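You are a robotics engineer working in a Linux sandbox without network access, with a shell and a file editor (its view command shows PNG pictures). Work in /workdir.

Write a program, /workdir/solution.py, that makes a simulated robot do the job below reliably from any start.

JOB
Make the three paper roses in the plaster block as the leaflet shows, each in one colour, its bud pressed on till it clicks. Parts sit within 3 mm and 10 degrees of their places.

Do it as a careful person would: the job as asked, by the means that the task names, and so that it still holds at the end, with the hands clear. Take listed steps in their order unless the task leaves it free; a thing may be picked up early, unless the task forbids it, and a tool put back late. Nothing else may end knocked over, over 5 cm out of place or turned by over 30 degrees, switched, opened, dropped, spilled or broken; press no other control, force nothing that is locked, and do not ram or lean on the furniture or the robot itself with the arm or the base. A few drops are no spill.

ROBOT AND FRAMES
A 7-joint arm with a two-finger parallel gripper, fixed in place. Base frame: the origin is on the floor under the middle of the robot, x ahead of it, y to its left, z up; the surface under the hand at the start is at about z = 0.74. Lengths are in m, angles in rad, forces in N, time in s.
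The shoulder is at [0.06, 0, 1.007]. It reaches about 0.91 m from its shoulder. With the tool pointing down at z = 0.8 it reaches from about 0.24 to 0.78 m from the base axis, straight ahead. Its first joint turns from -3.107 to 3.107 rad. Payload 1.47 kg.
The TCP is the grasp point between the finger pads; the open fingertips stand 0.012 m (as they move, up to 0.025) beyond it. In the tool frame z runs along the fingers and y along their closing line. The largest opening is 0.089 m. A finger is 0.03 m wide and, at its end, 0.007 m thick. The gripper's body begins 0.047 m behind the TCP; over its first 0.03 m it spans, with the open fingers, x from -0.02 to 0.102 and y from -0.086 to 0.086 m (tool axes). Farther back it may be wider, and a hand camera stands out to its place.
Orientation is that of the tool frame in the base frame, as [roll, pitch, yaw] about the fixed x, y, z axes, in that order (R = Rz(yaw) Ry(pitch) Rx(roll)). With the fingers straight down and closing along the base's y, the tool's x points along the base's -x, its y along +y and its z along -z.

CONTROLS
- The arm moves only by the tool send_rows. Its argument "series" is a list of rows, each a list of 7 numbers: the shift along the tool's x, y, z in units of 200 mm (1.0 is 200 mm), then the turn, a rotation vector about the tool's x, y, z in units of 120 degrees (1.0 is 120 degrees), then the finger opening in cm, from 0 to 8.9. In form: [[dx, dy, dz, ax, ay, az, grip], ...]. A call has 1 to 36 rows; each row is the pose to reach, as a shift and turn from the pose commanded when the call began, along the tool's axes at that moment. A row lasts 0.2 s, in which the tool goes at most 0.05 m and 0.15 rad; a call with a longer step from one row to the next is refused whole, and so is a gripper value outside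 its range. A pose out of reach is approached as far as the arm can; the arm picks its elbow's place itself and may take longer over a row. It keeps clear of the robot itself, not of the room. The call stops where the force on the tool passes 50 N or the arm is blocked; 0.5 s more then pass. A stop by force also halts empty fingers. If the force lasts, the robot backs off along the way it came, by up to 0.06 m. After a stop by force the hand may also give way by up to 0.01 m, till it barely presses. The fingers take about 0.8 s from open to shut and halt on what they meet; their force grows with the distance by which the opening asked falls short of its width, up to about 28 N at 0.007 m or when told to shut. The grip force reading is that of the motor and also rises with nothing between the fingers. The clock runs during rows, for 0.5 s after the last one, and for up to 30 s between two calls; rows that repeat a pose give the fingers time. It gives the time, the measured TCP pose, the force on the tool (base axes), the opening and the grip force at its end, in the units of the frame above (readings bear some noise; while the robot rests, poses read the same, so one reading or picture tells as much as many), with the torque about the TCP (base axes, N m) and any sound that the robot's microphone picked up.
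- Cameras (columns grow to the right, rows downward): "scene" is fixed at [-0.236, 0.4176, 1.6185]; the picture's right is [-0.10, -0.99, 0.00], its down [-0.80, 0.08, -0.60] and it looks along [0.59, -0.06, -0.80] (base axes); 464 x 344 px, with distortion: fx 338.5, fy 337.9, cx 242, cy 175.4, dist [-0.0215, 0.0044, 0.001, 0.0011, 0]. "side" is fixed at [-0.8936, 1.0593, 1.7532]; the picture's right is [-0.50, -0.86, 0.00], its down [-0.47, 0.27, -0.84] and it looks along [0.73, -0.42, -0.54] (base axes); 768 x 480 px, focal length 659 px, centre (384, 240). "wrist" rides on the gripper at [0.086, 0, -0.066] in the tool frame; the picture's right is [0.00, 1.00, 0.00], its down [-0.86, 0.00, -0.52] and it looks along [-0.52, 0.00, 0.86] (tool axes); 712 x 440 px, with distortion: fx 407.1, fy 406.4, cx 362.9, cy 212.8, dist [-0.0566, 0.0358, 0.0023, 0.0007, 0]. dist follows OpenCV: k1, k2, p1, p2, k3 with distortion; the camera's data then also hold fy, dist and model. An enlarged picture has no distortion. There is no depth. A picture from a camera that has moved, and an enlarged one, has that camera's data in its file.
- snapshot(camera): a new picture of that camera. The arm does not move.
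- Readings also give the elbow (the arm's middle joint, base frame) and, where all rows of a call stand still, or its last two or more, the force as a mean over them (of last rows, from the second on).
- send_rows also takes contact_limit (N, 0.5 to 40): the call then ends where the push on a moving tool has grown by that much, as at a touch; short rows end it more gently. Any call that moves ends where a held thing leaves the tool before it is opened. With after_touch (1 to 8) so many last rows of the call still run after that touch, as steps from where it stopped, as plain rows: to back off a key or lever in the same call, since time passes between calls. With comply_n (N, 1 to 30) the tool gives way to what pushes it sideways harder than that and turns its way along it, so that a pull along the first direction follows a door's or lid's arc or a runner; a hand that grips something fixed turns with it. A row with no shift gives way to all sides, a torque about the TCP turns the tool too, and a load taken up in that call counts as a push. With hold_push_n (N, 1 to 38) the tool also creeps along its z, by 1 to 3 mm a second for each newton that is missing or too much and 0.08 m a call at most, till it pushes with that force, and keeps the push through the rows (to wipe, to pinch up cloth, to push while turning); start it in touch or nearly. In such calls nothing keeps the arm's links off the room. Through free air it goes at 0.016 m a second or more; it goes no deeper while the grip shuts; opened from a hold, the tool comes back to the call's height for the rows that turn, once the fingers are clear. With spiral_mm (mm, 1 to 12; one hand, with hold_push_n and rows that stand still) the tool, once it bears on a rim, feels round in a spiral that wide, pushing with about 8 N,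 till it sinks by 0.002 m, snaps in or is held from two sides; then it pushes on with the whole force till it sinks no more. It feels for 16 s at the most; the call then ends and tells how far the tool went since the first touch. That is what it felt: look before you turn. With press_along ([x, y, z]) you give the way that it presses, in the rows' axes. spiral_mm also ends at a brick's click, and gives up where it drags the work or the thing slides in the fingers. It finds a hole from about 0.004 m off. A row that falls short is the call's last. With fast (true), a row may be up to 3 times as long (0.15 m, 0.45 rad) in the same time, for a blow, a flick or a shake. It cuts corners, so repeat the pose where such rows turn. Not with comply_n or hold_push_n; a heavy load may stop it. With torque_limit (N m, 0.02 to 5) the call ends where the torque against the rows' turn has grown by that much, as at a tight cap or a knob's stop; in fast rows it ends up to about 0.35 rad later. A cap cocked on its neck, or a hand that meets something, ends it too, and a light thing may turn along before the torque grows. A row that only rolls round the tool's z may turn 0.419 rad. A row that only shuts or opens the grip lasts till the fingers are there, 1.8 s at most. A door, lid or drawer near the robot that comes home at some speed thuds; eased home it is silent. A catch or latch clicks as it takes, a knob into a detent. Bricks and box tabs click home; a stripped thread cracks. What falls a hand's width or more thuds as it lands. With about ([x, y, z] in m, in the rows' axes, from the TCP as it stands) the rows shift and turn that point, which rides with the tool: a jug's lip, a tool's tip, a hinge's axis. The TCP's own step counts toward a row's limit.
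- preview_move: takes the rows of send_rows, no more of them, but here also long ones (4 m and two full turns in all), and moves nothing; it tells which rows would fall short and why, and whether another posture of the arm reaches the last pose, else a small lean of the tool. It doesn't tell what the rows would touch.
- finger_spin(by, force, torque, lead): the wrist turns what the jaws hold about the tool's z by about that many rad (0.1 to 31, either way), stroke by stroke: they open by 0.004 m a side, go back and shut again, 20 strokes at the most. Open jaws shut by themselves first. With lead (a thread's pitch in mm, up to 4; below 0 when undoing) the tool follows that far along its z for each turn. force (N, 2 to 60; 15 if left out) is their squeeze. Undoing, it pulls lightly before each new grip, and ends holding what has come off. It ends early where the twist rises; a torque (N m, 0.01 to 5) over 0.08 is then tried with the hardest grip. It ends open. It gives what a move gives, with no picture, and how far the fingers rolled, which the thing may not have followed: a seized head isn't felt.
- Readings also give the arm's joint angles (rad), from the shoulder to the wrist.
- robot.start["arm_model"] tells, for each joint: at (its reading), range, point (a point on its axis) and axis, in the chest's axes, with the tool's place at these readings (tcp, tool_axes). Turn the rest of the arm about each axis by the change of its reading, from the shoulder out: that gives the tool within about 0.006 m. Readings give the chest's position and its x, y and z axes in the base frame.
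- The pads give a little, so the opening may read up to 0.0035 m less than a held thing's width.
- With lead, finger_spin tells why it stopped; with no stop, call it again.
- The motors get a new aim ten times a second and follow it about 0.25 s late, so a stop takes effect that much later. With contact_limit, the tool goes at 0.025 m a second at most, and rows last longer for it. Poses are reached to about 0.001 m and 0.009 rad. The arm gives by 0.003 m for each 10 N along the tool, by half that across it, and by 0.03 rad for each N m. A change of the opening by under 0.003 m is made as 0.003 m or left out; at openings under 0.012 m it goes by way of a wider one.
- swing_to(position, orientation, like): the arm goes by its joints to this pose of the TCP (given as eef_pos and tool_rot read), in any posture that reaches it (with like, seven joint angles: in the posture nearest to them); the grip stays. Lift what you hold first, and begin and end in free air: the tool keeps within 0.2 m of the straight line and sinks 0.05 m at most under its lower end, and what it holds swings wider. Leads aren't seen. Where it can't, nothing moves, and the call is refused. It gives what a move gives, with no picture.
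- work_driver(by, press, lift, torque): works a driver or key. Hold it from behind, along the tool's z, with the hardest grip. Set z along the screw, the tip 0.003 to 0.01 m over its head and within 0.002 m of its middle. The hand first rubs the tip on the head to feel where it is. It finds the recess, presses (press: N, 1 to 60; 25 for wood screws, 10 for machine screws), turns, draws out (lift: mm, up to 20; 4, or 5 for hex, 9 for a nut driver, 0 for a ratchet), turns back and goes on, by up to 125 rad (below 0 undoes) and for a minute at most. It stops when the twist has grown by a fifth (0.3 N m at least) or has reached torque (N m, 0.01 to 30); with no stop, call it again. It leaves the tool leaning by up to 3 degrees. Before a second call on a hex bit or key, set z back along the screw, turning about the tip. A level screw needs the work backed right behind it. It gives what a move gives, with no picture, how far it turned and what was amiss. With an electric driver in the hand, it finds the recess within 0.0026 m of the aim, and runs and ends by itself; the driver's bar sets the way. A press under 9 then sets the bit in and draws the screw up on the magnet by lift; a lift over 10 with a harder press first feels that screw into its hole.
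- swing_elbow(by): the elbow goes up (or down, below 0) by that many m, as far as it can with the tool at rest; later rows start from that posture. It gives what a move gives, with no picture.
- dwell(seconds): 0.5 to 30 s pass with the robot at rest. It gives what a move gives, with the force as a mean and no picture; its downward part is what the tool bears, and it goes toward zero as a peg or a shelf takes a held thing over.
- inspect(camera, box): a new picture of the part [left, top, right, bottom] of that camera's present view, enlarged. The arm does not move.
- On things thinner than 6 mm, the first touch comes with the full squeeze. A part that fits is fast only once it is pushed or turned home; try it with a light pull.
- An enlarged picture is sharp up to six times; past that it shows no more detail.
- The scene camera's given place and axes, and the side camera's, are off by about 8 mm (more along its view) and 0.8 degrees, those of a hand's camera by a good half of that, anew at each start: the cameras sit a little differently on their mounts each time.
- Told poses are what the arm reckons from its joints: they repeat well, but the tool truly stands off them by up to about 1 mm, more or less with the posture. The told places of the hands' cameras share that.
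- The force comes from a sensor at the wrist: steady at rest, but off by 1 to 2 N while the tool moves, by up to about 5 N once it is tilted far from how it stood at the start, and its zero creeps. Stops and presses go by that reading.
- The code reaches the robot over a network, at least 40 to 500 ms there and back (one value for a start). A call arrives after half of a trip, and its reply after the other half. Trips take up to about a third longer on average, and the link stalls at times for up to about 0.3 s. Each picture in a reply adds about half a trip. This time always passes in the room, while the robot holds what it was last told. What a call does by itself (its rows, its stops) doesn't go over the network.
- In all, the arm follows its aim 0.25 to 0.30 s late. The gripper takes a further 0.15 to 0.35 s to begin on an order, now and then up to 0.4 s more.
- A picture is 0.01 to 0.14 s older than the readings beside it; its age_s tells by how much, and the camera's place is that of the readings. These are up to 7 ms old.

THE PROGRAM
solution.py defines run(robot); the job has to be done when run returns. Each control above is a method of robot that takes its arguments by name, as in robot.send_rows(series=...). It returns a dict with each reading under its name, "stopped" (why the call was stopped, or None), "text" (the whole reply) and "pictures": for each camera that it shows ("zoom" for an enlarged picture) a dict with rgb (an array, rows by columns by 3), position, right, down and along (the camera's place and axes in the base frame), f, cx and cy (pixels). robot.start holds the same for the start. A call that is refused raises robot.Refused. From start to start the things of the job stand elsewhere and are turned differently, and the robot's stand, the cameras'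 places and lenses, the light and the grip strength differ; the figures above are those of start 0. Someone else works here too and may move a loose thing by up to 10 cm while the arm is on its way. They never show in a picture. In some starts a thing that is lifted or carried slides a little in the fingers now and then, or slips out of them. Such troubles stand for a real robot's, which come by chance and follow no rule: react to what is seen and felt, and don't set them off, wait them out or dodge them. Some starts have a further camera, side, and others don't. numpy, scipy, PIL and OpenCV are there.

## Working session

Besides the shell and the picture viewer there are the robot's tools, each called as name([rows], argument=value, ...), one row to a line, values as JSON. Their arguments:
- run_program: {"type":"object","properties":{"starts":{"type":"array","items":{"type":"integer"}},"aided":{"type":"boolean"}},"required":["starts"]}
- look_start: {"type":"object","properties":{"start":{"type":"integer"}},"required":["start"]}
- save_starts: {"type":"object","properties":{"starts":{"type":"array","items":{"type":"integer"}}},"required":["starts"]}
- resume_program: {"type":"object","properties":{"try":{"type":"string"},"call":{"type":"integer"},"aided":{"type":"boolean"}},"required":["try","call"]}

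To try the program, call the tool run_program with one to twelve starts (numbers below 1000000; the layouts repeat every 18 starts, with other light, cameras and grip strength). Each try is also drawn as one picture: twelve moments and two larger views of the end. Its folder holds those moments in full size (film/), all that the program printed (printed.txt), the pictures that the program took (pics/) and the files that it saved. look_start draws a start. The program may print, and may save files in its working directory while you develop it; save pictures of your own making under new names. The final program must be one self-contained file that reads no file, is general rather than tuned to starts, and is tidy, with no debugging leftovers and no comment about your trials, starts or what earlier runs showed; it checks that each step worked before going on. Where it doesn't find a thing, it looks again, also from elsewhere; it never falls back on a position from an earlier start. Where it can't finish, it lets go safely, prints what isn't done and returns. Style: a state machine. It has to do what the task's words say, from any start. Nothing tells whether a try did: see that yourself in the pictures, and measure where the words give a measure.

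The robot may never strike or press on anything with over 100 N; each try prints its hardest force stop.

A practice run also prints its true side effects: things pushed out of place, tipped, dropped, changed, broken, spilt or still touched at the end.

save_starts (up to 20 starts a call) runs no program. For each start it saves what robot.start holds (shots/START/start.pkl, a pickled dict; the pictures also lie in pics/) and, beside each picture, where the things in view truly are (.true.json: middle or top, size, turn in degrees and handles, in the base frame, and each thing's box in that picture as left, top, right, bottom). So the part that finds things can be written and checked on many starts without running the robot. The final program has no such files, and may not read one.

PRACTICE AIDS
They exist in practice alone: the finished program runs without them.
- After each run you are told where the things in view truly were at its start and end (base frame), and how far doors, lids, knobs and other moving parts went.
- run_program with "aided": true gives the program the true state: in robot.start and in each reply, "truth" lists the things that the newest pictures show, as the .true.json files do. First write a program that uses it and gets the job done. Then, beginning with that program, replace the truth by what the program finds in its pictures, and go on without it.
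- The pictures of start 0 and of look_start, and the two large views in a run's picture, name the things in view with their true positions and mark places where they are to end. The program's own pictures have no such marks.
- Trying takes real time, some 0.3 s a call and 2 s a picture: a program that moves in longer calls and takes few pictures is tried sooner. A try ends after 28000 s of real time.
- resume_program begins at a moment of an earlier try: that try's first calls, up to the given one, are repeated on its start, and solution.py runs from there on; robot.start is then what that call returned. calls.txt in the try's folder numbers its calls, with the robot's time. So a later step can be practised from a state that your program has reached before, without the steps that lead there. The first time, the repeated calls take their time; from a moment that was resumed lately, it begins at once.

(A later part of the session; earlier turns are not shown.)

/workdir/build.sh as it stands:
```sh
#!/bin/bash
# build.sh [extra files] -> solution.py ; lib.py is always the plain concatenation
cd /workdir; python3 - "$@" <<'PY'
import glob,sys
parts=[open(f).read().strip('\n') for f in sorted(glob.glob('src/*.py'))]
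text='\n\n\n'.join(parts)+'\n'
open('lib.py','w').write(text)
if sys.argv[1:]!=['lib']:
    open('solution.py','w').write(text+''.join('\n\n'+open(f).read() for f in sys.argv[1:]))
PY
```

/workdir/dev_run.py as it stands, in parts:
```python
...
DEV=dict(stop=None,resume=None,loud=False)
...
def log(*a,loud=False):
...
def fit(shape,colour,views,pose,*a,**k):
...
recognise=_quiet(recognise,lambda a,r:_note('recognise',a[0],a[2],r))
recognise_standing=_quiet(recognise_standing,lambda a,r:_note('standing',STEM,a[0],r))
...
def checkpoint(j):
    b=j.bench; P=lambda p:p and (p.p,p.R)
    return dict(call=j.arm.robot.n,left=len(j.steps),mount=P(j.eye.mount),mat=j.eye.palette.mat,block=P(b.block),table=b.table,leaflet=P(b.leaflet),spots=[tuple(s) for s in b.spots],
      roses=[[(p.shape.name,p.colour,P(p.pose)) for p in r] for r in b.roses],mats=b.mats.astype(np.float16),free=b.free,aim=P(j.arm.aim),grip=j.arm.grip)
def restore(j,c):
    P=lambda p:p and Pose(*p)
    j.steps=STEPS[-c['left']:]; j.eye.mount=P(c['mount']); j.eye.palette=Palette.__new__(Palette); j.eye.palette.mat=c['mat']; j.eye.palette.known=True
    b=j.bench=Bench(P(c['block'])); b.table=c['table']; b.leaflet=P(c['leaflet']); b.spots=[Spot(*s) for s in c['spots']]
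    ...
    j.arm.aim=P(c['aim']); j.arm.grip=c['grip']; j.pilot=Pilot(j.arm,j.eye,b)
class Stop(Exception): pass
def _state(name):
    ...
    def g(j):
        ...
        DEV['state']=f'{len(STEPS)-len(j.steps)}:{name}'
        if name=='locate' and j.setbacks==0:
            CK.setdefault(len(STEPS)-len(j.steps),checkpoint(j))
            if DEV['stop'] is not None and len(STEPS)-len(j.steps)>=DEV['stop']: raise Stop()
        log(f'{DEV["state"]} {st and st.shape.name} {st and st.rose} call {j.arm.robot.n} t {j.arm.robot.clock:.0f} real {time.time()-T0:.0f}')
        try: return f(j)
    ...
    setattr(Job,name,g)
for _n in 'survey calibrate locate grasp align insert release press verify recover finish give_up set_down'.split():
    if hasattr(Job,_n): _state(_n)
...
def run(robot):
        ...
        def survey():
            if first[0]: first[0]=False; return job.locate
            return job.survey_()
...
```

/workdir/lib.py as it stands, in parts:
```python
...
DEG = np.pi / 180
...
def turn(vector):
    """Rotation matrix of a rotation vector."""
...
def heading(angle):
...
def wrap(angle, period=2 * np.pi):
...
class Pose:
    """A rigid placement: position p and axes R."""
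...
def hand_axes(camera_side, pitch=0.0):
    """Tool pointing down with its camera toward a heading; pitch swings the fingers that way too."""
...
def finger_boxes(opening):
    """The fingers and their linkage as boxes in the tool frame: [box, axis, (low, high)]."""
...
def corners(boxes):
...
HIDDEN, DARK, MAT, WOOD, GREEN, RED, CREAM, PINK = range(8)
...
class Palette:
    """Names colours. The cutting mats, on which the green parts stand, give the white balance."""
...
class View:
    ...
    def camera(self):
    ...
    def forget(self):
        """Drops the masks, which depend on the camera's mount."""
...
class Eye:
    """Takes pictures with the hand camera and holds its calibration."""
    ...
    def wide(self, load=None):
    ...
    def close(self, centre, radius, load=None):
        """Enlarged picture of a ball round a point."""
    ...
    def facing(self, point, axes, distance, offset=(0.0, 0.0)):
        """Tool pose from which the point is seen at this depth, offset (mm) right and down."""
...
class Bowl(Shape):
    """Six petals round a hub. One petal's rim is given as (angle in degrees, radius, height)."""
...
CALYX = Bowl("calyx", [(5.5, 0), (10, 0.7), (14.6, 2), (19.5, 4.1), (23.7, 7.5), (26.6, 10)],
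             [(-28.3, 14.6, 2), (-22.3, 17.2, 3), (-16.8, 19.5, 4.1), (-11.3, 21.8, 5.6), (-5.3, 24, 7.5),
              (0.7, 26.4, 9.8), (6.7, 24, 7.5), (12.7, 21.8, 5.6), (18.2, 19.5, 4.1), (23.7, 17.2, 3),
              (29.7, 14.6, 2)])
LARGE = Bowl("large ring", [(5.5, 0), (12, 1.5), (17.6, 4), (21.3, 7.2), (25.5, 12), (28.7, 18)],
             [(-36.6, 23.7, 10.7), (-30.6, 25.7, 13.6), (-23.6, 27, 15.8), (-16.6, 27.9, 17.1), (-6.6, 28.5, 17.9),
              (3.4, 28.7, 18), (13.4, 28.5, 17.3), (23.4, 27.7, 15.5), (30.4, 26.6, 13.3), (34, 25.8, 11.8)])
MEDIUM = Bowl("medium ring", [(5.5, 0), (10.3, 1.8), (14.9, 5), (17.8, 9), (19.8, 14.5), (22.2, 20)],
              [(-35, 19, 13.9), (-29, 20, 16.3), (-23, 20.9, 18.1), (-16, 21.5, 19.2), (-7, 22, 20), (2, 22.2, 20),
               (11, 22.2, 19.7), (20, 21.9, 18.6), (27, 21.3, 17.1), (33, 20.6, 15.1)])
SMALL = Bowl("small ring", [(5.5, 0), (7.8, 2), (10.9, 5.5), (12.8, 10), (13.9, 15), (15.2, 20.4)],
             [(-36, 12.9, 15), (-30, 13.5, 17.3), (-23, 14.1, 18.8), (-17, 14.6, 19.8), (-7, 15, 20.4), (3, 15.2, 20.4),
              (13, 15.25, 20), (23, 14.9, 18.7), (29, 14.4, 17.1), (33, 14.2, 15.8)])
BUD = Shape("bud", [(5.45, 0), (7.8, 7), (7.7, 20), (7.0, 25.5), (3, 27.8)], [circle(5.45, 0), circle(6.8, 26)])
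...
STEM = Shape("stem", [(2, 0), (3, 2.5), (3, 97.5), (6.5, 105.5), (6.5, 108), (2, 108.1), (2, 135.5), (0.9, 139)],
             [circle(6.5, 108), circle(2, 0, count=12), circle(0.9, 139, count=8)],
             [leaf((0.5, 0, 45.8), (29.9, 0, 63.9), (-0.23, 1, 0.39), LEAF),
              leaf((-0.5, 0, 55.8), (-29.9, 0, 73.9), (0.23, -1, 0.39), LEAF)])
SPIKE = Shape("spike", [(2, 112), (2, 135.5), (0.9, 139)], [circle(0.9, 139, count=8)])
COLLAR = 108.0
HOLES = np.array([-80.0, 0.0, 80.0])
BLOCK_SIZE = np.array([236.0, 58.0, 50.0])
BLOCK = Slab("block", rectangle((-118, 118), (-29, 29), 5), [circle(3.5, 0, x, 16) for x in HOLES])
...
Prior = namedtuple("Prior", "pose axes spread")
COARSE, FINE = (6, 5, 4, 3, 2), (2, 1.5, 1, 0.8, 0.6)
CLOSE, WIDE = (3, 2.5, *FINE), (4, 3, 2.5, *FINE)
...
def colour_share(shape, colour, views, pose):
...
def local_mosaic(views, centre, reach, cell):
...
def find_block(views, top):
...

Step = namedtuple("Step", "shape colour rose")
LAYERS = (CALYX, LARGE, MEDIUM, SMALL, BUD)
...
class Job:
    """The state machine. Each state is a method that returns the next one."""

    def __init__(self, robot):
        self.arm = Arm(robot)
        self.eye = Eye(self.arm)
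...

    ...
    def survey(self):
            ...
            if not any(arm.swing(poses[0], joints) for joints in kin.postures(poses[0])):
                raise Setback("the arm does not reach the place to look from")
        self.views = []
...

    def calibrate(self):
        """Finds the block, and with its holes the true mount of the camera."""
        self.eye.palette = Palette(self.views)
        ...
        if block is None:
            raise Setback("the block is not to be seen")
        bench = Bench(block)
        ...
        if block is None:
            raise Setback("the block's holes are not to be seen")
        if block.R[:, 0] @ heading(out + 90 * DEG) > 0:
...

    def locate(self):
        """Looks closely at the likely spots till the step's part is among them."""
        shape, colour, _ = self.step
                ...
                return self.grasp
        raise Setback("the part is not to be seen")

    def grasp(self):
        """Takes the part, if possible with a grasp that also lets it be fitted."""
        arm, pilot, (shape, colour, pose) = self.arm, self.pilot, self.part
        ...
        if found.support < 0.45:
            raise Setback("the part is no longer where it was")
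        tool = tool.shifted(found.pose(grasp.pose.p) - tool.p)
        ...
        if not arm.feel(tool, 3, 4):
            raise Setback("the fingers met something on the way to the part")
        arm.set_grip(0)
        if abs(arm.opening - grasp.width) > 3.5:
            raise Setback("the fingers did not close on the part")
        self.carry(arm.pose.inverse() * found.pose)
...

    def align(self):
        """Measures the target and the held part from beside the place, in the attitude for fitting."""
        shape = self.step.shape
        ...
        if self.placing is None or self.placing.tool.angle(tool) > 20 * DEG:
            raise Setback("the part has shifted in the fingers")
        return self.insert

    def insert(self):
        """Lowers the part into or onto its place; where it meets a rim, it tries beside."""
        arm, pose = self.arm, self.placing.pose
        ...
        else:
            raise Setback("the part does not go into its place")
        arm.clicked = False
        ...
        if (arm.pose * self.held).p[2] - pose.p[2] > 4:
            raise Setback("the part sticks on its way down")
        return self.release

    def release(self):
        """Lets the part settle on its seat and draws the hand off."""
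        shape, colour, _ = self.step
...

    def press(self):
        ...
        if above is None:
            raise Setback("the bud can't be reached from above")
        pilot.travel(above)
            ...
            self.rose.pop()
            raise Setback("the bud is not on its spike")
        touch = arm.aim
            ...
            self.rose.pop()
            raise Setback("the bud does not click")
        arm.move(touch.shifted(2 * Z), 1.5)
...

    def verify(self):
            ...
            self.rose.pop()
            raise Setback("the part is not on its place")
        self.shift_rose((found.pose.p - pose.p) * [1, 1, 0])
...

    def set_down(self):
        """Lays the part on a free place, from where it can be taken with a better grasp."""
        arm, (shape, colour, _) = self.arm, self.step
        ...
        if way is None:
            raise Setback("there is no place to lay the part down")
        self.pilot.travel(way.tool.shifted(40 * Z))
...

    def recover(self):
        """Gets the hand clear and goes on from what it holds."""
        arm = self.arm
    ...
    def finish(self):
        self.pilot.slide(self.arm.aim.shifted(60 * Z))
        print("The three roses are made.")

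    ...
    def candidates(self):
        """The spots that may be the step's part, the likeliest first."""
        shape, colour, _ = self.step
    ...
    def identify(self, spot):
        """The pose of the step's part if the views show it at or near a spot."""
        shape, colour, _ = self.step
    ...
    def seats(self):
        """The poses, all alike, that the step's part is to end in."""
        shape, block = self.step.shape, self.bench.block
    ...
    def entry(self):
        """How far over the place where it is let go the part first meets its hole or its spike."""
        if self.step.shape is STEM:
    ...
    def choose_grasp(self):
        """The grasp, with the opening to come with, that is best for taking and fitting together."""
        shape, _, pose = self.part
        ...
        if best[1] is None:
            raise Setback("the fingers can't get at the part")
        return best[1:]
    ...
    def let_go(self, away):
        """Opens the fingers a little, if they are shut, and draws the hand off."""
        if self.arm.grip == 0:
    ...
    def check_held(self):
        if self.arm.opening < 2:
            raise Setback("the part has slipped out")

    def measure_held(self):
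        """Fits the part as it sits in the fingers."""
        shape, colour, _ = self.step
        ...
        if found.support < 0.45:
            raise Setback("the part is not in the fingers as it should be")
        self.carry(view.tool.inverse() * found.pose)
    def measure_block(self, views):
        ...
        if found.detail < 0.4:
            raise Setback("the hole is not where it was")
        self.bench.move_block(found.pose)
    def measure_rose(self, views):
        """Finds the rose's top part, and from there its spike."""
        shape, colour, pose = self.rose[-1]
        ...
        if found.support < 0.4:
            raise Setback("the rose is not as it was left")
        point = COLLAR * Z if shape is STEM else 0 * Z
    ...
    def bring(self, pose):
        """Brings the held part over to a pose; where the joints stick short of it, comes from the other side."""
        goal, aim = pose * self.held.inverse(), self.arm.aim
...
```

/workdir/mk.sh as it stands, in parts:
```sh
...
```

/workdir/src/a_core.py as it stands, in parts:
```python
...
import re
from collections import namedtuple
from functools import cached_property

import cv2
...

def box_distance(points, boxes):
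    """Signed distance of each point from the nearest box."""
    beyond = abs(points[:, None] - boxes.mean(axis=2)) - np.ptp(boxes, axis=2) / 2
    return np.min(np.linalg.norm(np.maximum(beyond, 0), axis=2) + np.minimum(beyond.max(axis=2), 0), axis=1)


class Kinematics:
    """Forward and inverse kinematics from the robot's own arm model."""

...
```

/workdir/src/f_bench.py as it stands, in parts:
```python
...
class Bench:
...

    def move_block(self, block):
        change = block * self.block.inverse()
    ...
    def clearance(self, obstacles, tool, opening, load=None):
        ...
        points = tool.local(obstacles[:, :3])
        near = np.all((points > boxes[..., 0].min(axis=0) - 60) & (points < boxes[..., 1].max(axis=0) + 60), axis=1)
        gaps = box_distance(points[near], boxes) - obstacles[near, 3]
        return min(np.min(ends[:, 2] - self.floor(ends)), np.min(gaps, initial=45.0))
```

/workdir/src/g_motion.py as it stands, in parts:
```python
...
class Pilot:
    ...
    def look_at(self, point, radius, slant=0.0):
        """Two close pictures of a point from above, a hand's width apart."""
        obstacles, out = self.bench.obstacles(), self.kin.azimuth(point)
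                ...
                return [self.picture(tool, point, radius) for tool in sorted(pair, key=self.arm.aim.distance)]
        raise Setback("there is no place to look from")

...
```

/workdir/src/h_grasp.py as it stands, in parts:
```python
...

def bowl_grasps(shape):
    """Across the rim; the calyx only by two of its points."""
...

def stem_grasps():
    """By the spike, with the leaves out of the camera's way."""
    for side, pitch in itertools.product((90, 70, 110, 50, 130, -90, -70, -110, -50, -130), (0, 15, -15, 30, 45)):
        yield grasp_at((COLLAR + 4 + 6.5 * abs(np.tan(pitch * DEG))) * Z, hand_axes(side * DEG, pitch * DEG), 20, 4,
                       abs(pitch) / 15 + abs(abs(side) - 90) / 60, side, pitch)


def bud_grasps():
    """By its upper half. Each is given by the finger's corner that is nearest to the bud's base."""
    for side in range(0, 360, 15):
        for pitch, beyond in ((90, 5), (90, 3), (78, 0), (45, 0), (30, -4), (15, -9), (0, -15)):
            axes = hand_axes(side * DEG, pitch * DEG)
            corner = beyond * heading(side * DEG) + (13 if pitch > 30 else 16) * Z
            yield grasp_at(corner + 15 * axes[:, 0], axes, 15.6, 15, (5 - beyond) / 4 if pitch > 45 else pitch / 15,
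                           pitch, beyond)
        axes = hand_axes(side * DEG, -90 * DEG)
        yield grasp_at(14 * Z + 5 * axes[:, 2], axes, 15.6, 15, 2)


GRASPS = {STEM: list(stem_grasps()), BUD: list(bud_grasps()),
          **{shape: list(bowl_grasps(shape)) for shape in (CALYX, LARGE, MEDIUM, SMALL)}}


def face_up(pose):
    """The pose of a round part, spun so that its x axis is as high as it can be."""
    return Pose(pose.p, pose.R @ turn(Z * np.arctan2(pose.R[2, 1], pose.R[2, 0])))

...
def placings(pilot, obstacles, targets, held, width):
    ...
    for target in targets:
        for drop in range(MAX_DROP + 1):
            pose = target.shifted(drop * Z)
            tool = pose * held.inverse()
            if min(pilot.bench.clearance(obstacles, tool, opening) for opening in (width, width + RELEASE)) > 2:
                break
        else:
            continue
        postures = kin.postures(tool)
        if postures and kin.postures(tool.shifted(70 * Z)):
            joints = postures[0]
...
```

```bash
cd /workdir && python3 - <<'E'
import re
p='src/h_grasp.py'; s=open(p).read()
a=s.index('def stem_grasps'); b=s.index('GRASPS = ')
s=s[:a]+'''def stem_grasps():
    """By the spike: from above with the leaves out of the camera's way, or from the side."""
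    for side, pitch in itertools.product((90, 70, 110, 50, 130, -90, -70, -110, -50, -130), (0, 15, -15, 30, 45)):
        yield grasp_at((COLLAR + 4 + 6.5 * abs(np.tan(pitch * DEG))) * Z, hand_axes(side * DEG, pitch * DEG), 20, 4,
                       abs(pitch) / 15 + abs(abs(side) - 90) / 60, side, pitch)
    for side, pitch in itertools.product(range(0, 360, 10), (90, 110, 130, -90, -70, -50)):
        axes = hand_axes(side * DEG, pitch * DEG)
        yield grasp_at(tips_round(125 * Z, axes, abs(wrap(pitch - 90, 180)) * DEG, 4.5), axes, 10, 4, 2, side, pitch)


def bud_grasps():
    """By its upper half, to be fitted; or, where it lies with its x axis up, any way to be laid down better."""
    for side in range(0, 360, 15):
        for pitch, beyond in ((90, 5), (90, 3), (78, 0), (45, 0), (30, -4), (15, -9), (0, -15)):
            axes = hand_axes(side * DEG, pitch * DEG)
            corner = beyond * heading(side * DEG) + (13 if pitch > 30 else 16) * Z
            yield grasp_at(corner + 15 * axes[:, 0], axes, 15.6, 15, (5 - beyond) / 4 if pitch > 45 else pitch / 15,
                           pitch, beyond)
    for side, slant in itertools.product(range(0, 360, 90), (0, 15, 30, 45)):
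        axes = turn(-Y * np.pi / 2).T @ hand_axes(side * DEG, slant * DEG)
        size = 28.0 if side % 180 else 15.6
        yield grasp_at(tips_round(BUD.middle, axes, slant * DEG, 5.2), axes, size, size - 0.5, 2 + side % 180 / 60,
                       side, slant, None)


'''+s[b:]
s=s.replace('''def bowl_grasps(shape):''','''def tips_round(point, axes, slant, depth):
    """The middle of slanting fingertips that take in a point and end only so far below it."""
    beyond = depth if slant == 0 else 0.65 * depth
    inset = min(15.0, (depth - beyond * np.cos(slant) + 1e-6) / max(np.sin(slant), 1e-9))
    return point + (15 - inset) * axes[:, 0] + beyond * axes[:, 2]


def bowl_grasps(shape):''')
open(p,'w').write(s)
E
cat > /tmp/t.py <<'E'
from off import *
import time
j=offline('016_start7',16)
for g in GRASPS[BUD][-16:]:
    print(g.family, g.pose.p, g.pose.axis, g.pose.R[:,0], 'low', (g.pose(corners(finger_boxes(g.width)).reshape(-1,3))[:,0]).min().round(1))
j.bench.clutter=lambda v,p:np.zeros((0,4))
for r in (300,500,700,760,800,840):
  for b in range(0,360,45):
    az=1.3; 
    R=turn(Z*(az+b*DEG))@turn(Y*np.pi/2)
    pose=face_up(Pose([60,0,0]+r*heading(az)+Z*(j.bench.floor([60,0,0]+r*heading(az))+7.8)-R@BUD.middle,R))
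    j.part=Part(BUD,CREAM,pose); t=time.time()
    try: g,o=Job.choose_grasp(j); print(r,b,g.family,o,'%.1fs'%(time.time()-t),end=' | ')
    except Setback as e: print(r,b,'NONE',end=' | ')
  print()
E
cp /tmp/t.py t_bud.py; python3 t_bud.py
```

```text
(0, 0, None) [20.07  0.   13.9 ] [-1.  0. -0.] [ 0.  0. -1.] low -5.2
(0, 15, None) [23.09  0.   12.3 ] [-0.97  0.   -0.26] [ 0.26  0.   -0.97] low -5.2
(0, 30, None) [24.18  0.   15.79] [-0.87  0.   -0.5 ] [ 0.5   0.   -0.87] low -5.2
(0, 45, None) [23.27  0.   21.58] [-0.71  0.   -0.71] [ 0.71  0.   -0.71] low -5.2
(90, 0, None) [19.94  0.   13.9 ] [-1.  0. -0.] [ 0.  1. -0.] low -5.2
(90, 15, None) [22.96  1.64 13.9 ] [-0.97  0.26 -0.  ] [ 0.26  0.97 -0.  ] low -5.2
(90, 30, None) [24.07 -1.82 13.9 ] [-0.87  0.5  -0.  ] [ 0.5   0.87 -0.  ] low -5.2
(90, 45, None) [23.18 -7.59 13.9 ] [-0.71  0.71 -0.  ] [ 0.71  0.71 -0.  ] low -5.2
(180, 0, None) [20.07  0.   13.9 ] [-1.  0. -0.] [-0.  0.  1.] low -5.2
(180, 15, None) [23.09  0.   15.5 ] [-0.97  0.    0.26] [0.26 0.   0.97] low -5.2
(180, 30, None) [24.18 -0.   12.01] [-0.87  0.    0.5 ] [0.5  0.   0.87] low -5.2
(180, 45, None) [23.27 -0.    6.22] [-0.71  0.    0.71] [0.71 0.   0.71] low -5.2
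(270, 0, None) [19.94  0.   13.9 ] [-1.  0. -0.] [-0. -1.  0.] low -5.2
(270, 15, None) [22.96 -1.64 13.9 ] [-0.97 -0.26 -0.  ] [ 0.26 -0.97  0.  ] low -5.2
(270, 30, None) [24.07  1.82 13.9 ] [-0.87 -0.5   0.  ] [ 0.5  -0.87  0.  ] low -5.2
(270, 45, None) [23.18  7.59 13.9 ] [-0.71 -0.71  0.  ] [ 0.71 -0.71  0.  ] low -5.2
300 0 (78, 0) 27.6 8.3s | 300 45 (78, 0) 27.6 9.3s | 300 90 (0, 30, None) 27.6 7.4s | 300 135 (180, 15, None) 27.6 8.5s | 300 180 (270, 30, None) 40.0 6.5s | 300 225 (180, 15, None) 27.6 9.7s | 300 270 (0, 30, None) 27.6 7.8s | 300 315 (0, 15, None) 27.6 8.8s | 
500 0 (90, 3) 27.6 8.2s | 500 45 (90, 3) 27.6 7.5s | 500 90 (90, 3) 27.6 7.5s | 500 135 (90, 3) 27.6 11.0s | 500 180 (0, 0, None) 27.6 16.7s | 500 225 (78, 0) 27.6 22.4s | 500 270 (0, 0, None) 27.6 21.2s | 500 315 (90, 3) 27.6 12.1s | 
700 0 (180, 0, None) 27.6 14.7s | 700 45 (90, 3) 27.6 9.3s | 700 90 (90, 3) 27.6 11.5s | 700 135 (90, 3) 27.6 9.8s | 700 180 (0, 0, None) 27.6 13.5s | 700 225 (90, 3) 27.6 9.5s | 700 270 (90, 3) 27.6 11.4s | 700 315 (90, 3) 27.6 8.5s | 
760 0 (180, 15, None) 27.6 5.8s | 760 45 (180, 30, None) 27.6 7.0s | 760 90 (90, 15, None) 40.0 4.8s | 760 135 (0, 30, None) 27.6 6.3s | 760 180 (0, 15, None) 27.6 5.1s | 760 225 (0, 30, None) 27.6 6.7s | 760 270 (270, 15, None) 40.0 5.0s | 760 315 (180, 30, None) 27.6 7.4s | 
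800 0 (180, 30, None) 27.6 3.9s | 800 45 (180, 45, None) 27.6 3.7s | 800 90 (90, 30, None) 40.0 3.2s | 800 135 (0, 45, None) 27.6 3.2s | 800 180 (0, 30, None) 27.6 3.4s | 800 225 (0, 45, None) 27.6 3.4s | 800 270 (270, 30, None) 40.0 3.4s | 800 315 (180, 45, None) 27.6 3.8s | 
840 0 (180, 45, None) 27.6 2.1s | 840 45 NONE | 840 90 (90, 45, None) 40.0 1.6s | 840 135 NONE | 840 180 (0, 45, None) 27.6 1.6s | 840 225 NONE | 840 270 (270, 45, None) 40.0 1.8s | 840 315 NONE | 
```

```bash
cd /workdir && cat > /tmp/t.py <<'E'
import sys; sys.path.insert(0,'/workdir')
from off import *
import time,cProfile,pstats
j=offline('016_start7',16)
j.bench.clutter=lambda v,p:np.zeros((0,4))
az=1.3;r=500;b=180
R=turn(Z*(az+b*DEG))@turn(Y*np.pi/2)
pose=face_up(Pose([60,0,0]+r*heading(az)+Z*(j.bench.floor([60,0,0]+r*heading(az))+7.8)-R@BUD.middle,R))
j.part=Part(BUD,CREAM,pose)
cProfile.run('Job.choose_grasp(j)','/tmp/prof')
pstats.Stats('/tmp/prof').sort_stats('cumtime').print_stats(22)
print(len(j.bench.obstacles()))
E
python3 /tmp/t.py | cut -c1-150 | tail -32
```

```text
         745374 function calls (740612 primitive calls) in 17.776 seconds

   Ordered by: cumulative time
   List reduced from 244 to 22 due to restriction <22>

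   ncalls  tottime  percall  cumtime  percall filename:lineno(function)
        1    0.000    0.000   17.776   17.776 {built-in method builtins.exec}
        1    0.000    0.000   17.776   17.776 <string>:1(<module>)
        1    0.000    0.000   17.776   17.776 off_lib:1807(g)
        1    0.001    0.001   17.774   17.774 off_lib:1635(choose_grasp)
7308/2552    0.011    0.000   17.581    0.007 {built-in method builtins.min}
     4756    1.048    0.000   17.559    0.004 off_lib:1060(clearance)
       10    0.026    0.003   17.029    1.703 off_lib:1292(placings)
     6480    0.011    0.000   16.942    0.003 off_lib:1299(<genexpr>)
     4756    3.919    0.001   15.221    0.003 off_lib:133(box_distance)
    54047   10.146    0.000   10.146    0.000 {method 'reduce' of 'numpy.ufunc' objects}
     9728    0.006    0.000    6.414    0.001 {method 'max' of 'numpy.ndarray' objects}
        1    0.001    0.001    0.634    0.634 off_lib:1264(picks)
      545    0.001    0.000    0.630    0.001 off_lib:1275(<genexpr>)
     4756    0.274    0.000    0.274    0.000 off_lib:69(local)
     4756    0.039    0.000    0.236    0.000 off_lib:1002(floor)
     4756    0.044    0.000    0.205    0.000 off_lib:115(finger_boxes)


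5296
```

```bash
cd /workdir && python3 - <<'E'
p='src/a_core.py'; s=open(p).read()
a=s.index('def box_distance'); b=s.index('class Kinematics')
s=s[:a]+'''def box_distance(points, boxes):
    """Signed distance of each point from the nearest box."""
    middle, half = np.float32([boxes.mean(axis=2).T, np.ptp(boxes, axis=2).T / 2])[..., None]
    beyond = abs(np.ascontiguousarray(points.T, np.float32)[:, None] - middle) - half
    return np.min(np.sqrt(np.sum(np.maximum(beyond, 0) ** 2, axis=0)) + np.minimum(beyond.max(axis=0), 0), axis=0)


'''+s[b:]
open(p,'w').write(s)
p='src/f_bench.py'; s=open(p).read()
s=s.replace('''        near = np.all((points > boxes[..., 0].min(axis=0) - 60) & (points < boxes[..., 1].max(axis=0) + 60), axis=1)
''','''        near = cv2.inRange(points[:, None], boxes[..., 0].min(axis=0) - 60, boxes[..., 1].max(axis=0) + 60)[:, 0] > 0
''')
open(p,'w').write(s)
p='src/h_grasp.py'; s=open(p).read()
s=s.replace('''        for drop in range(MAX_DROP + 1):
            pose = target.shifted(drop * Z)
            tool = pose * held.inverse()
            if min(pilot.bench.clearance(obstacles, tool, opening) for opening in (width, width + RELEASE)) > 2:
                break
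        else:
            continue
        postures = kin.postures(tool)
''','''        drop, lack = 0, np.inf
        while lack > 0 and drop <= MAX_DROP:
            pose = target.shifted(drop * Z)
            tool = pose * held.inverse()
            lack = 2 - min(pilot.bench.clearance(obstacles, tool, opening) for opening in (width, width + RELEASE))
            drop += max(0.0, np.ceil(lack))
        postures = kin.postures(tool) if lack <= 0 else []
''')
open(p,'w').write(s)
E
python3 /tmp/t.py | cut -c1-150 | tail -32
```

```text
         239942 function calls (238916 primitive calls) in 0.486 seconds

   Ordered by: cumulative time
   List reduced from 248 to 22 due to restriction <22>

   ncalls  tottime  percall  cumtime  percall filename:lineno(function)
        1    0.000    0.000    0.486    0.486 {built-in method builtins.exec}
        1    0.000    0.000    0.486    0.486 <string>:1(<module>)
        1    0.000    0.000    0.486    0.486 off_lib:1807(g)
        1    0.000    0.000    0.485    0.485 off_lib:1635(choose_grasp)
 1704/684    0.001    0.000    0.366    0.001 {built-in method builtins.min}
     1020    0.053    0.000    0.363    0.000 off_lib:1061(clearance)
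       10    0.002    0.000    0.251    0.025 off_lib:1293(placings)
      876    0.001    0.000    0.246    0.000 off_lib:1301(<genexpr>)
     1020    0.111    0.000    0.168    0.000 off_lib:133(box_distance)
        1    0.001    0.001    0.123    0.123 off_lib:1265(picks)
      545    0.001    0.000    0.120    0.000 off_lib:1276(<genexpr>)
       17    0.000    0.000    0.105    0.006 {built-in method builtins.all}
       54    0.000    0.000    0.105    0.002 off_lib:1644(<genexpr>)
       37    0.000    0.000    0.105    0.003 off_lib:1102(reaches)
       37    0.003    0.000    0.097    0.003 off_lib:185(postures)
       72    0.006    0.000    0.081    0.001 off_lib:170(solve)
     1020    0.052    0.000    0.052    0.000 off_lib:69(local)
    11931    0.039    0.000    0.039    0.000 {method 'reduce' of 'numpy.ufunc' objects}
      318    0.017    0.000    0.033    0.000 off_lib:154(forward)
     1020    0.005    0.000    0.022    0.000 off_lib:115(finger_boxes)


5296
```

```bash
cd /workdir && cp src/i_job.py /tmp/i_job_old.py && cat > src/i_job.py <<'E'
# ---------------------------------------------------------------- the job

Step = namedtuple("Step", "shape colour rose")
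LAYERS = (CALYX, LARGE, MEDIUM, SMALL, BUD)
ROSES = {RED: "red", CREAM: "cream", PINK: "pink"}
STEPS = [Step(shape, GREEN if shape in (STEM, CALYX) else colour, rose)
         for shape in (STEM, *LAYERS, None) for rose, colour in enumerate(ROSES)]
SPOT_RADIUS = {STEM: 6, CALYX: 17.5, LARGE: 26, MEDIUM: 19.5, SMALL: 13, BUD: 8}
TABLE = 740.0
HOLE_DEPTH = 35.0
TRIES = 12


class Job:
    """The state machine. Each state is a method that returns the next one.

    The steps fit one part each; the last three, which have no shape, check a finished rose.
    """

    def __init__(self, robot):
        self.arm = Arm(robot)
        self.eye = Eye(self.arm)
        self.bench = self.pilot = None
        self.steps = list(STEPS)
        self.setbacks, self.trouble, self.tried = 0, None, []
        self.part = self.views = self.held = self.placing = None

    def run(self):
        state = self.survey
        while state:
            try:
                state = state()
            except Exception as trouble:
                self.trouble = trouble
                self.setbacks += 1
                state = self.recover if self.setbacks <= TRIES else self.give_up

    @property
    def step(self):
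        return self.steps[0]

    @property
    def rose(self):
        return self.bench.roses[self.step.rose]

    # ------------------------------------------------------------ states

    def survey(self):
        """Pictures of the whole bench from an arc round the robot, another one after each setback."""
        arm, kin = self.arm, self.arm.kin
        radius, shift = ((530, 0), (560, 6), (500, 3))[self.setbacks % 3]
        poses = [self.eye.facing([*kin.shoulder[:2], TABLE] + radius * heading(side),
                                 hand_axes(side + 90 * DEG, 23 * DEG), 450, (0, -62))
                 for side in (np.arange(-78, 105, 13) - shift) * DEG]
        if self.pilot:
            self.pilot.travel(poses[0])
        else:
            arm.move(Pose([*arm.aim.p[:2], max(arm.aim.p[2], TABLE + 350)], arm.aim.R))
            if not any(arm.swing(poses[0], joints) for joints in kin.postures(poses[0])):
                raise Setback("the arm does not reach the place to look from")
        self.views = []
        for pose in poses:
            arm.move(pose, rest=1)
            self.views.append(self.eye.wide(self.pilot and self.pilot.load))
        if not self.pilot:
            return self.calibrate
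        self.bench.follow_block(self.views)
        self.bench.update(self.views)
        return self.begin

    def calibrate(self):
        """Finds the block, and with its holes the true mount of the camera."""
        self.eye.palette = Palette(self.views)
        block = find_block(self.views, TABLE + BLOCK_SIZE[2])
        if block is None:
            raise Setback("the block is not to be seen")
        bench = Bench(block)
        bench.update(self.views)
        pilot, out, views = Pilot(self.arm, self.eye, bench), self.arm.kin.azimuth(block.p), []
        for side, pitch, distance in ((90, 31, 300), (90, 0, 170), (45, 0, 230), (0, 10, 200), (-45, 0, 230),
                                      (-90, 0, 170), (-90, 31, 300)):
            pose = self.eye.facing(block.p, hand_axes(out + side * DEG, pitch * DEG), distance)
            if pilot.roomy(bench.obstacles(), pose, pilot.MARGIN):
                pilot.travel(pose)
                views.append(self.eye.wide())
        for view in self.views:
            view.forget()
        block = calibrate(self.eye, self.views + views, block)
        if block is None:
            raise Setback("the block's holes are not to be seen")
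        if block.R[:, 0] @ heading(out + 90 * DEG) > 0:
            block = block * Pose(0 * Z, turn(Z * np.pi))
        for view in self.views:
            view.forget()
        self.bench = Bench(block)
        self.bench.update(self.views)
        self.pilot = Pilot(self.arm, self.eye, self.bench)
        return self.begin

    def begin(self):
        """Takes up the present step."""
        if not self.steps:
            return self.finish
        return self.align if self.held else self.locate if self.step.shape else self.review

    def advance(self):
        self.steps.pop(0)
        self.setbacks, self.tried = 0, []
        return self.begin

    def locate(self):
        """Looks closely at the likely spots till the step's part is among them."""
        shape, colour, _ = self.step
        for spot in self.candidates():
            self.views = self.pilot.look_at(spot.middle, 78 if spot.standing else 62, 14 * DEG * spot.standing)
            self.bench.blank(self.views)
            pose = self.views and self.identify(spot)
            if pose:
                self.bench.spots = [other for other in self.bench.spots if other is not spot]
                self.part = Part(shape, colour, pose)
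                return self.grasp
        raise Setback("the part is not to be seen")

    def grasp(self):
        """Takes the part, if possible with a grasp that also lets it be fitted."""
        arm, pilot, (shape, colour, pose) = self.arm, self.pilot, self.part
        grasp, opening = self.choose_grasp()
        tool = pose * grasp.pose
        self.tried.append(tool)
        arm.set_grip(opening)
        pilot.travel(tool.shifted(-45 * tool.axis), pose(shape.middle))
        view = self.eye.close(pose(SPIKE.middle if shape is STEM else shape.middle), 45)
        found = fit(shape, colour, [view], pose, CLOSE, Prior(pose, np.eye(3), [2, 2, 1, 0.03, 0.03, 0.05]))
        if found.support < 0.45:
            raise Setback("the part is no longer where it was")
        tool = tool.shifted(found.pose(grasp.pose.p) - tool.p)
        pilot.slide(tool.shifted(-25 * tool.axis), 20)
        if not arm.feel(tool, 3, 4):
            raise Setback("the fingers met something on the way to the part")
        arm.set_grip(0)
        if abs(arm.opening - grasp.width) > 3.5:
            raise Setback("the fingers did not close on the part")
        self.carry(arm.pose.inverse() * found.pose)
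        pilot.follow([(tool.shifted(15 * Z), 5), (tool.shifted(55 * Z), 20)])
        self.measure_held()
        return self.align

    def align(self):
        """Measures the target and the held part from beside the place, in the attitude for fitting."""
        shape = self.step.shape
        point = self.hole() if shape is STEM else self.rose[0].pose(STEM.height * Z)
        for self.placing in self.placings(self.held, self.arm.opening):
            tool = self.placing.tool.shifted(self.entry() * Z)
            peeks = self.pilot.peeks(tool, point, 7)
            if len(peeks) == 2:
                break
        else:
            return self.set_down
        views = [self.pilot.picture(pose, point - (0 if shape is STEM else 15) * Z, 38) for pose in peeks]
        if shape is STEM:
            self.measure_block(views)
        else:
            self.measure_rose(views)
        self.measure_held()
        self.placing = min(self.placings(self.held, self.arm.opening), key=lambda way: way.tool.angle(tool),
                           default=None)
        if self.placing is None or self.placing.tool.angle(tool) > 20 * DEG:
            raise Setback("the part has shifted in the fingers")
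        return self.insert

    def insert(self):
        """Lowers the part into or onto its place; where it meets a rim, it tries beside."""
        arm, pose = self.arm, self.placing.pose
        over = pose.shifted((self.entry() + 3) * Z)
        for aside in [0 * Z] + [1.3 * heading(side * DEG) for side in (0, 180, 60, 240, 120, 300)]:
            self.bring(over.shifted(aside))
            arm.feel(arm.aim.shifted(-9 * Z), 1, 3)
            self.check_held()
            if over.p[2] - (arm.pose * self.held).p[2] > 7:
                break
        else:
            raise Setback("the part does not go into its place")
        arm.clicked = False
        arm.feel(Pose([*self.hole()[:2], pose.p[2]], pose.R) * self.held.inverse(), 2, 5)
        self.check_held()
        if (arm.pose * self.held).p[2] - pose.p[2] > 4:
            raise Setback("the part sticks on its way down")
        return self.release

    def release(self):
        """Lets the part settle on its seat and draws the hand off."""
        shape, colour, _ = self.step
        self.shift_rose((self.hole() - self.rose[-1].pose.p) * [1, 1, 0] if self.rose else 0 * Z)
        self.part = Part(shape, colour, Pose(self.seats()[0].p, self.placing.pose.R))
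        self.let_go(Z)
        return self.press if shape is BUD else self.verify

    def verify(self):
        """Looks whether the part sits where it should; one that sits wrongly is taken again."""
        shape, colour, pose = self.part
        point = pose((STEM.height - 15) * Z if shape is STEM else shape.middle)
        self.rose.append(self.part)
        try:
            peeks = self.pilot.peeks(self.arm.aim.shifted(-30 * Z), point, 10)
            self.views = [self.pilot.picture(tool, point, 40) for tool in peeks]
            found = self.views and fit(shape, colour, self.views, pose, WIDE)
            if not (found and self.seated(found)):
                self.views = self.pilot.look_at(pose(shape.middle), shape.radius + 25, 14 * DEG * (shape is STEM))
                found = self.views and (recognise_standing(self.views, pose.p) if shape is STEM else
                                        recognise(shape, colour, self.views, pose(shape.middle)))
        finally:
            self.rose.pop()
        if found and self.seated(found):
            self.rose.append(self.part._replace(pose=self.seats()[0]))
            self.shift_rose((found.pose.p - pose.p) * [1, 1, 0])
            return self.advance
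        if not found or found.support < 0.5 or len(self.tried) > TRIES:
            raise Setback("the part is not on its place")
        self.part = Part(shape, colour, found.pose)
        return self.grasp

    def press(self):
        """Pushes the bud with the shut fingertips till it clicks."""
        arm = self.arm
        touch = self.touch_bud(self.part.pose)
        rest = arm.force[2]
        while not arm.clicked and arm.force[2] - rest < 33 and touch.p[2] - arm.aim.p[2] < 35:
            arm.feel(arm.aim.shifted(-2 * Z), 0.7, 36)
        arm.follow([(touch.shifted(2 * Z), 1.5), (touch.shifted(40 * Z), 15)])
        if not arm.clicked:
            raise Setback("the bud does not click")
        self.rose.append(self.part)
        return self.advance

    def review(self):
        """Measures how a finished rose stands in its hole."""
        shape, colour, pose = self.rose[2]
        views = self.pilot.look_at(pose(shape.middle), 42)
        found = views and fit(shape, colour, views, pose, WIDE, Prior(pose, np.eye(3), [4, 4, 1, 0.02, 0.02, 0.05]),
                              screens=[(part.shape, part.pose) for part in self.rose[3:]])
        if not found or found.support < 0.5:
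            raise Setback("the rose is not as it was left")
        self.shift_rose(1.25 * (found.pose(shape.height * Z) - self.hole()) * [1, 1, 0]
                        - (self.rose[-1].pose.p - self.hole()) * [1, 1, 0])
        upright = np.linalg.norm((self.rose[-1].pose.p - self.hole())[:2]) < 1.5
        return self.advance if upright or len(self.tried) > 3 else self.straighten

    def straighten(self):
        """Draws a leaning rose upright with a light touch on its bud."""
        by = (self.hole() - self.rose[-1].pose.p) * [1, 1, 0]
        touch = self.touch_bud(self.rose[-1].pose)
        self.tried.append(touch)
        drawn = touch.shifted(by - Z)
        self.pilot.follow([(touch.shifted(-Z), 0.5), (drawn, 0.7), (drawn, 1), (drawn.shifted(4 * Z), 1),
                           (drawn.shifted(40 * Z), 15)])
        self.shift_rose(by)
        return self.review

    def set_down(self):
        """Lays the part on a free place, from where it can be taken with a better grasp."""
        arm, (shape, colour, _) = self.arm, self.step
        way = resting_way(self.pilot, shape, self.held)
        if way is None:
            raise Setback("there is no place to lay the part down")
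        self.pilot.travel(way.tool.shifted(40 * Z))
        self.pilot.slide(way.tool.shifted(12 * Z), 15)
        arm.feel(way.tool.shifted(-2 * Z), 1, 2.5)
        middle = (arm.pose * self.held)(shape.middle)
        self.let_go(Z)
        self.bench.spots.append(Spot(colour, middle, SPOT_RADIUS[shape], False))
        if len(self.tried) > TRIES:
            raise Setback("no grasp lets the part be fitted")
        return self.locate

    def recover(self):
        """Gets the hand clear and goes on from what it holds."""
        arm = self.arm
        if not self.pilot:
            return self.survey
        if self.held:
            arm.set_grip(0)
        if self.held and arm.opening > 2:
            arm.move(arm.aim.shifted(45 * Z), 10, rest=1)
            if self.setbacks % 4 == 0:
                return self.set_down
            self.measure_held()
            return self.survey if self.setbacks % 4 == 2 else self.align
        lost = self.held and arm.pose * self.held
        self.let_go(-arm.aim.axis)
        if lost and np.linalg.norm((lost.p - self.hole())[:2]) < 15:
            self.part = self.part._replace(pose=Pose(self.seats()[0].p, lean(lost.axis).T @ lost.R))
            return self.press if self.step.shape is BUD else self.verify
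        return self.survey

    def finish(self):
        print("The three roses are made.")

    def give_up(self):
        """Lays down what the hand holds, draws it off and tells what is left."""
        if self.held:
            with suppress(Exception):
                self.set_down()
        with suppress(Exception):
            self.let_go(Z)
        left = [f"{shape.name if shape else 'check'} of the {list(ROSES.values())[rose]} rose"
                for shape, _, rose in self.steps]
        print(f"Stopped because {self.trouble}. Not done: {', '.join(left)}.")

    # ------------------------------------------------------------ what the states share

    def candidates(self):
        """The spots that may be the step's part, the likeliest first."""
        shape, colour, _ = self.step

        def doubt(spot):
            size = 0 if spot.standing else abs(np.log(spot.radius / SPOT_RADIUS[shape])) + (shape is STEM)
            return size + max(0.0, -self.bench.on_mat(spot.middle) - 60) / 200

        spots = [spot for spot in self.bench.spots if spot.colour == colour and spot.standing <= (shape is STEM)]
        return [spot for spot in sorted(spots, key=doubt) if doubt(spot) < 1.5][:4]

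    def identify(self, spot):
        """The pose of the step's part if the views show it at or near a spot."""
        shape, colour, _ = self.step
        if spot.standing:
            found = recognise_standing(self.views, spot.middle - STEM.middle)
            return found.pose if found.detail > 0.5 else None
        near = [other for other in find_spots(local_mosaic(self.views, spot.middle, 60, 1.0), self.bench.table)
                if other.colour == colour]
        for other in sorted(near, key=lambda other: np.linalg.norm(other.middle - spot.middle))[:2]:
            found = recognise(shape, colour, self.views, other.middle)
            if (found.support > (0.45 if shape is BUD else 0.6)
                    and colour_share(shape, colour, self.views, found.pose) > 0.7):
                return face_up(found.pose) if shape is BUD else found.pose
        return None

    def hole(self):
        return self.bench.block(HOLES[self.step.rose] * X)

    def seats(self):
        """The poses, all alike, that the step's part is to end in."""
        shape, block = self.step.shape, self.bench.block
        if shape is STEM:
            return [Pose(self.hole() - HOLE_DEPTH * Z, block.R)]
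        level = LAYERS.index(shape)
        spins = np.arange(0, 360, 15) if shape is BUD else np.arange(0, 360, 60) + 30 * (level % 2)
        return [Pose(self.rose[0].pose((COLLAR + level * Bowl.HUB) * Z), block.R @ turn(Z * spin * DEG))
                for spin in spins]

    def seated(self, found):
        """Whether a fit shows the step's part on its seat."""
        seat = min(self.seats(), key=found.pose.angle)
        return (found.support > 0.5 and found.pose.angle(seat) < 6 * DEG
                and abs(found.pose.p[2] - seat.p[2]) < 2.5 and found.pose.distance(seat) < 6)

    def entry(self):
        """How far over the place where it is let go the part first meets its hole or its spike."""
        if self.step.shape is STEM:
            return HOLE_DEPTH
        return self.rose[0].pose(STEM.height * Z)[2] - self.placing.pose.p[2]

    def choose_grasp(self):
        """The grasp, with the opening to come with, that is best for taking and fitting together."""
        shape, _, pose = self.part
        known = self.bench.obstacles(pose(shape.middle))
        near = known if shape is STEM else np.r_[known, self.bench.clutter(self.views, self.part)]
        best, fitting = (np.inf, None, None), {}
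        for cost, grasp, opening in picks(self.bench, near, self.part):
            tool = pose * grasp.pose
            cost += 4 * sum(tool.distance(old) < 30 and tool.angle(old) < 25 * DEG for old in self.tried)
            if cost + fitting.get(grasp.family, 0) < best[0] and all(
                    self.pilot.reaches(known, tool.shifted(by)) for by in (0 * Z, -45 * tool.axis, 55 * Z)):
                if grasp.family not in fitting:
                    ways = self.placings(grasp.pose.inverse(), grasp.width)
                    fitting[grasp.family] = min([way.cost for way in ways] + [12])
                best = min(best, (cost + fitting[grasp.family], grasp, opening), key=lambda entry: entry[0])
        if best[1] is None:
            raise Setback("the fingers can't get at the part")
        return best[1:]

    def placings(self, held, width):
        """The ways to fit the part; a stem that is held from the side may first be stood in turned wrongly."""
        obstacles, seats = self.bench.obstacles(), self.seats()
        ways = placings(self.pilot, obstacles, seats, held, width)
        if self.step.shape is STEM and not ways and abs(held.axis[2]) < 0.7:
            seats = [seats[0] * Pose(0 * Z, turn(Z * spin * DEG)) for spin in range(0, 360, 15)]
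            ways = [way._replace(cost=way.cost + 3) for way in placings(self.pilot, obstacles, seats, held, width)]
        return ways

    def carry(self, held):
        self.held = held
        self.pilot.load = held and held(self.step.shape.skin)

    def let_go(self, away):
        """Opens the fingers a little, if they are shut, and draws the hand off."""
        if self.arm.grip == 0:
            self.arm.set_grip(self.arm.opening + RELEASE + 2)
        self.carry(None)
        clear = self.arm.aim.shifted(20 * away)
        self.arm.follow([(clear, 7), (clear.shifted(30 * Z), 15)], rest=1)

    def touch_bud(self, pose):
        """Sets the shut fingertips lightly on a bud that stands at a pose; gives the tool's pose there."""
        arm, top = self.arm, pose((BUD.height + finger_reach(0)) * Z)
        sides = arm.kin.azimuth(top) + np.array([0, 45, -45, 90, -90]) * DEG
        arm.set_grip(0)
        above = next((tool for tool in (Pose(top + 15 * Z, hand_axes(side)) for side in sides)
                      if self.pilot.roomy(self.bench.obstacles(), tool, 8)), None)
        if above is None:
            raise Setback("the bud can't be reached from above")
        self.pilot.travel(above)
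        if arm.feel(above.shifted(-20 * Z), 1, 3) or arm.aim.p[2] > top[2] + 5:
            raise Setback("the bud is not on its spike")
        return arm.aim

    def check_held(self):
        if self.arm.opening < 2:
            raise Setback("the part has slipped out")

    def measure_held(self):
        """Fits the part as it sits in the fingers."""
        shape, colour, _ = self.step
        self.check_held()
        tool = self.arm.pose
        pose = tool * self.held
        view = self.eye.close(pose(shape.middle), shape.radius + 6)
        prior = Prior(pose, tool.R, [2, 0.7, 1.5, 0.03, 0.08, 0.06])
        found = fit(shape, colour, [view], pose, WIDE, prior, isinstance(shape, Bowl))
        if found.support < 0.45:
            raise Setback("the part is not in the fingers as it should be")
        self.carry(view.tool.inverse() * found.pose)

    def measure_block(self, views):
        block = self.bench.block
        found = fit(BLOCK, None, views, block, CLOSE, Prior(block, np.eye(3), [2, 2, 0.7, 1e-4, 1e-4, 0.005]))
        if found.detail < 0.4:
            raise Setback("the hole is not where it was")
        self.bench.move_block(found.pose)

    def measure_rose(self, views):
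        """Finds the rose's top part, and from there its spike."""
        shape, colour, pose = self.rose[-1]
        found = fit(shape, colour, views, pose, WIDE, Prior(pose, np.eye(3), [3, 3, 1, 0.03, 0.03, 0.05]))
        if found.support < 0.4:
            raise Setback("the rose is not as it was left")
        point = COLLAR * Z if shape is STEM else 0 * Z
        self.shift_rose(found.pose(point) - pose(point))
        stem = self.rose[0].pose
        spike = fit(SPIKE, None, views, stem, FINE, Prior(stem, np.eye(3), [0.7, 0.7, 0.7, 0.005, 0.005, 1e-3]),
                    screens=[(part.shape, part.pose) for part in self.rose[1:]])
        if spike.support > 0.5:
            self.shift_rose(spike.pose(STEM.height * Z) - stem(STEM.height * Z))

    def shift_rose(self, by):
        self.rose[:] = [part._replace(pose=part.pose.shifted(by)) for part in self.rose]

    def bring(self, pose):
        """Brings the held part over to a pose; where the joints stick short of it, comes from the other side."""
        goal, aim = pose * self.held.inverse(), self.arm.aim
        level = max(aim.p[2], goal.p[2])
        self.pilot.follow([(Pose([*aim.p[:2], level], aim.R), 10), (Pose([*goal.p[:2], level], goal.R), 20),
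                           (goal, 12)])
        for _ in range(3):
            miss = (pose.p - (self.arm.pose * self.held).p) * [1, 1, 0]
            if np.linalg.norm(miss) < 0.5:
                break
            self.pilot.follow([(goal.shifted(3 * unit(miss)), 3)] * 2 + [(goal, 1.5)])


def run(robot):
    Job(robot).run()
E
python3 - <<'E'
p='/workdir/src/a_core.py'; s=open(p).read()
s=s.replace("from collections import namedtuple\n","from collections import namedtuple\nfrom contextlib import suppress\n")
open(p,'w').write(s)
p='/workdir/src/g_motion.py'; s=open(p).read()
s=s.replace('''        raise Setback("there is no place to look from")''','''        return []''').replace('''"""Two close pictures of a point from above, a hand's width apart."""''','''"""Two close pictures of a point from above, a hand's width apart; none if there is no room."""''')
open(p,'w').write(s)
p='/workdir/src/f_bench.py'; s=open(p).read()
s=s.replace('''    def move_block(self, block):''','''    def follow_block(self, views):
        """Takes the block, with its roses, to another place if the views show it better there."""
        def refine(pose):
            prior = Prior(pose, np.eye(3), [8, 8, 0.1, 1e-4, 1e-4, 0.1])
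            return fit(BLOCK, None, facing_views(views, pose.p, 4), pose, (*COARSE, 1.5), prior)

        rough = find_block(views, self.block.p[2])
        if rough:
            change = wrap(rough.spin - self.block.spin, np.pi)
            here, there = refine(self.block), refine(Pose(rough.p, turn(Z * change) @ self.block.R))
            best = max(here, there, key=merit).pose
            if best.distance(self.block) + 80 * best.angle(self.block) > 2.5:
                self.move_block(best)

    def move_block(self, block):''')
open(p,'w').write(s)
p='/workdir/dev_run.py'; s=open(p).read()
s=s.replace("if name=='locate' and j.setbacks==0:","if name=='begin' and j.setbacks==0:")
s=s.replace("{st and st.shape.name}","{st and st.shape and st.shape.name}")
s=s.replace('''        except Setback as e:
''','''        except Exception as e:
            if not isinstance(e,Setback): log(traceback.format_exc()[-900:],loud=True)
''')
s=s.replace("class Stop(Exception)","class Stop(BaseException)")
s=s.replace("'survey calibrate locate","'begin review straighten survey calibrate locate")
s=s.replace("j.steps=STEPS[-c['left']:]","j.steps=STEPS[-c['left']-(0 if c.get('v2') else 3):]").replace("return dict(call=j.arm.robot.n,","return dict(v2=1,call=j.arm.robot.n,")
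s=s.replace("first[0]=False; return job.locate","first[0]=False; return job.begin")
s=s.replace("        log(f'{DEV[\"state\"]} {st","        if name!='begin': log(f'{DEV[\"state\"]} {st")
open(p,'w').write(s)
E
./mk.sh "DEV['resume']=('016_start7',16); TRIES=2"
```

```text
(no output)
```

resume_program(try="016_start7", call=680, aided=true)

```text
start 7: the program ran to its end; ended at 1175 s after 145 calls; force stops 0; side effects: none; picture: runs/017_start7/film.png
truly, at the start (base frame, m): plaster block middle [0.365, 0.428, 0.765], turned -157.0 degrees; rose stem middle [0.143, 0.729, 0.815], turned -44.0 degrees; green calyx middle [0.142, 0.598, 0.763], turned -44.0 degrees; red large petal ring middle [0.218, 0.516, 0.758], turned 133.0 degrees; red medium petal ring middle [0.579, 0.166, 0.757], turned -61.0 degrees; red small petal ring middle [0.13, 0.39, 0.752], turned -80.0 degrees; rose stem middle [0.273, 0.604, 0.815], turned -44.0 degrees; green calyx middle [0.141, 0.467, 0.763], turned -44.0 degrees; cream large petal ring middle [0.208, 0.666, 0.767], turned -44.0 degrees; cream medium petal ring middle [0.448, 0.127, 0.756], turned 171.0 degrees; cream small petal ring middle [0.587, 0.369, 0.756], turned 143.0 degrees; rose stem middle [0.595, 0.304, 0.815], turned -41.0 degrees; green calyx middle [0.731, 0.186, 0.763], turned -41.0 degrees; pink large petal ring middle [0.532, 0.232, 0.767], turned -41.0 degrees; pink medium petal ring middle [0.153, 0.807, 0.753], turned 141.0 degrees; pink small petal ring middle [0.646, 0.079, 0.756], turned -33.0 degrees
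truly, at the end (base frame, m): plaster block middle [0.365, 0.428, 0.765], turned -157.0 degrees; rose stem middle [0.439, 0.46, 0.825], turned 23.0 degrees; green calyx middle [0.29, 0.397, 0.868], turned 83.0 degrees; red large petal ring middle [0.291, 0.397, 0.877], turned 53.0 degrees; red medium petal ring middle [0.291, 0.397, 0.883], turned -96.0 degrees; red small petal ring middle [0.291, 0.397, 0.888], turned -127.0 degrees; rose stem middle [0.367, 0.427, 0.824], turned 23.0 degrees; green calyx middle [0.368, 0.426, 0.868], turned 143.0 degrees; cream large petal ring middle [0.369, 0.426, 0.877], turned -68.0 degrees; cream medium petal ring middle [0.369, 0.426, 0.883], turned -97.0 degrees; cream small petal ring middle [0.369, 0.426, 0.888], turned 173.0 degrees; rose stem middle [0.291, 0.397, 0.824], turned 23.0 degrees; green calyx middle [0.439, 0.461, 0.868], turned 83.0 degrees; pink large petal ring middle [0.439, 0.461, 0.877], turned -67.0 degrees; pink medium petal ring middle [0.44, 0.461, 0.883], turned 23.0 degrees; pink small petal ring middle [0.44, 0.461, 0.888], turned -7.0 degrees
SETBACK 16:insert bud call 743: the part does not go into its place
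SETBACK 16:align bud call 746: there is no free way
SETBACK 16:insert bud call 816: the part does not go into its place
Stopped because the part does not go into its place. Not done: bud of the cream rose, bud of the pink rose, check of the red rose, check of the cream rose, check of the pink rose.
END left 5 calls 825 pictures 31 t 1175 real 308 cpu 7
```

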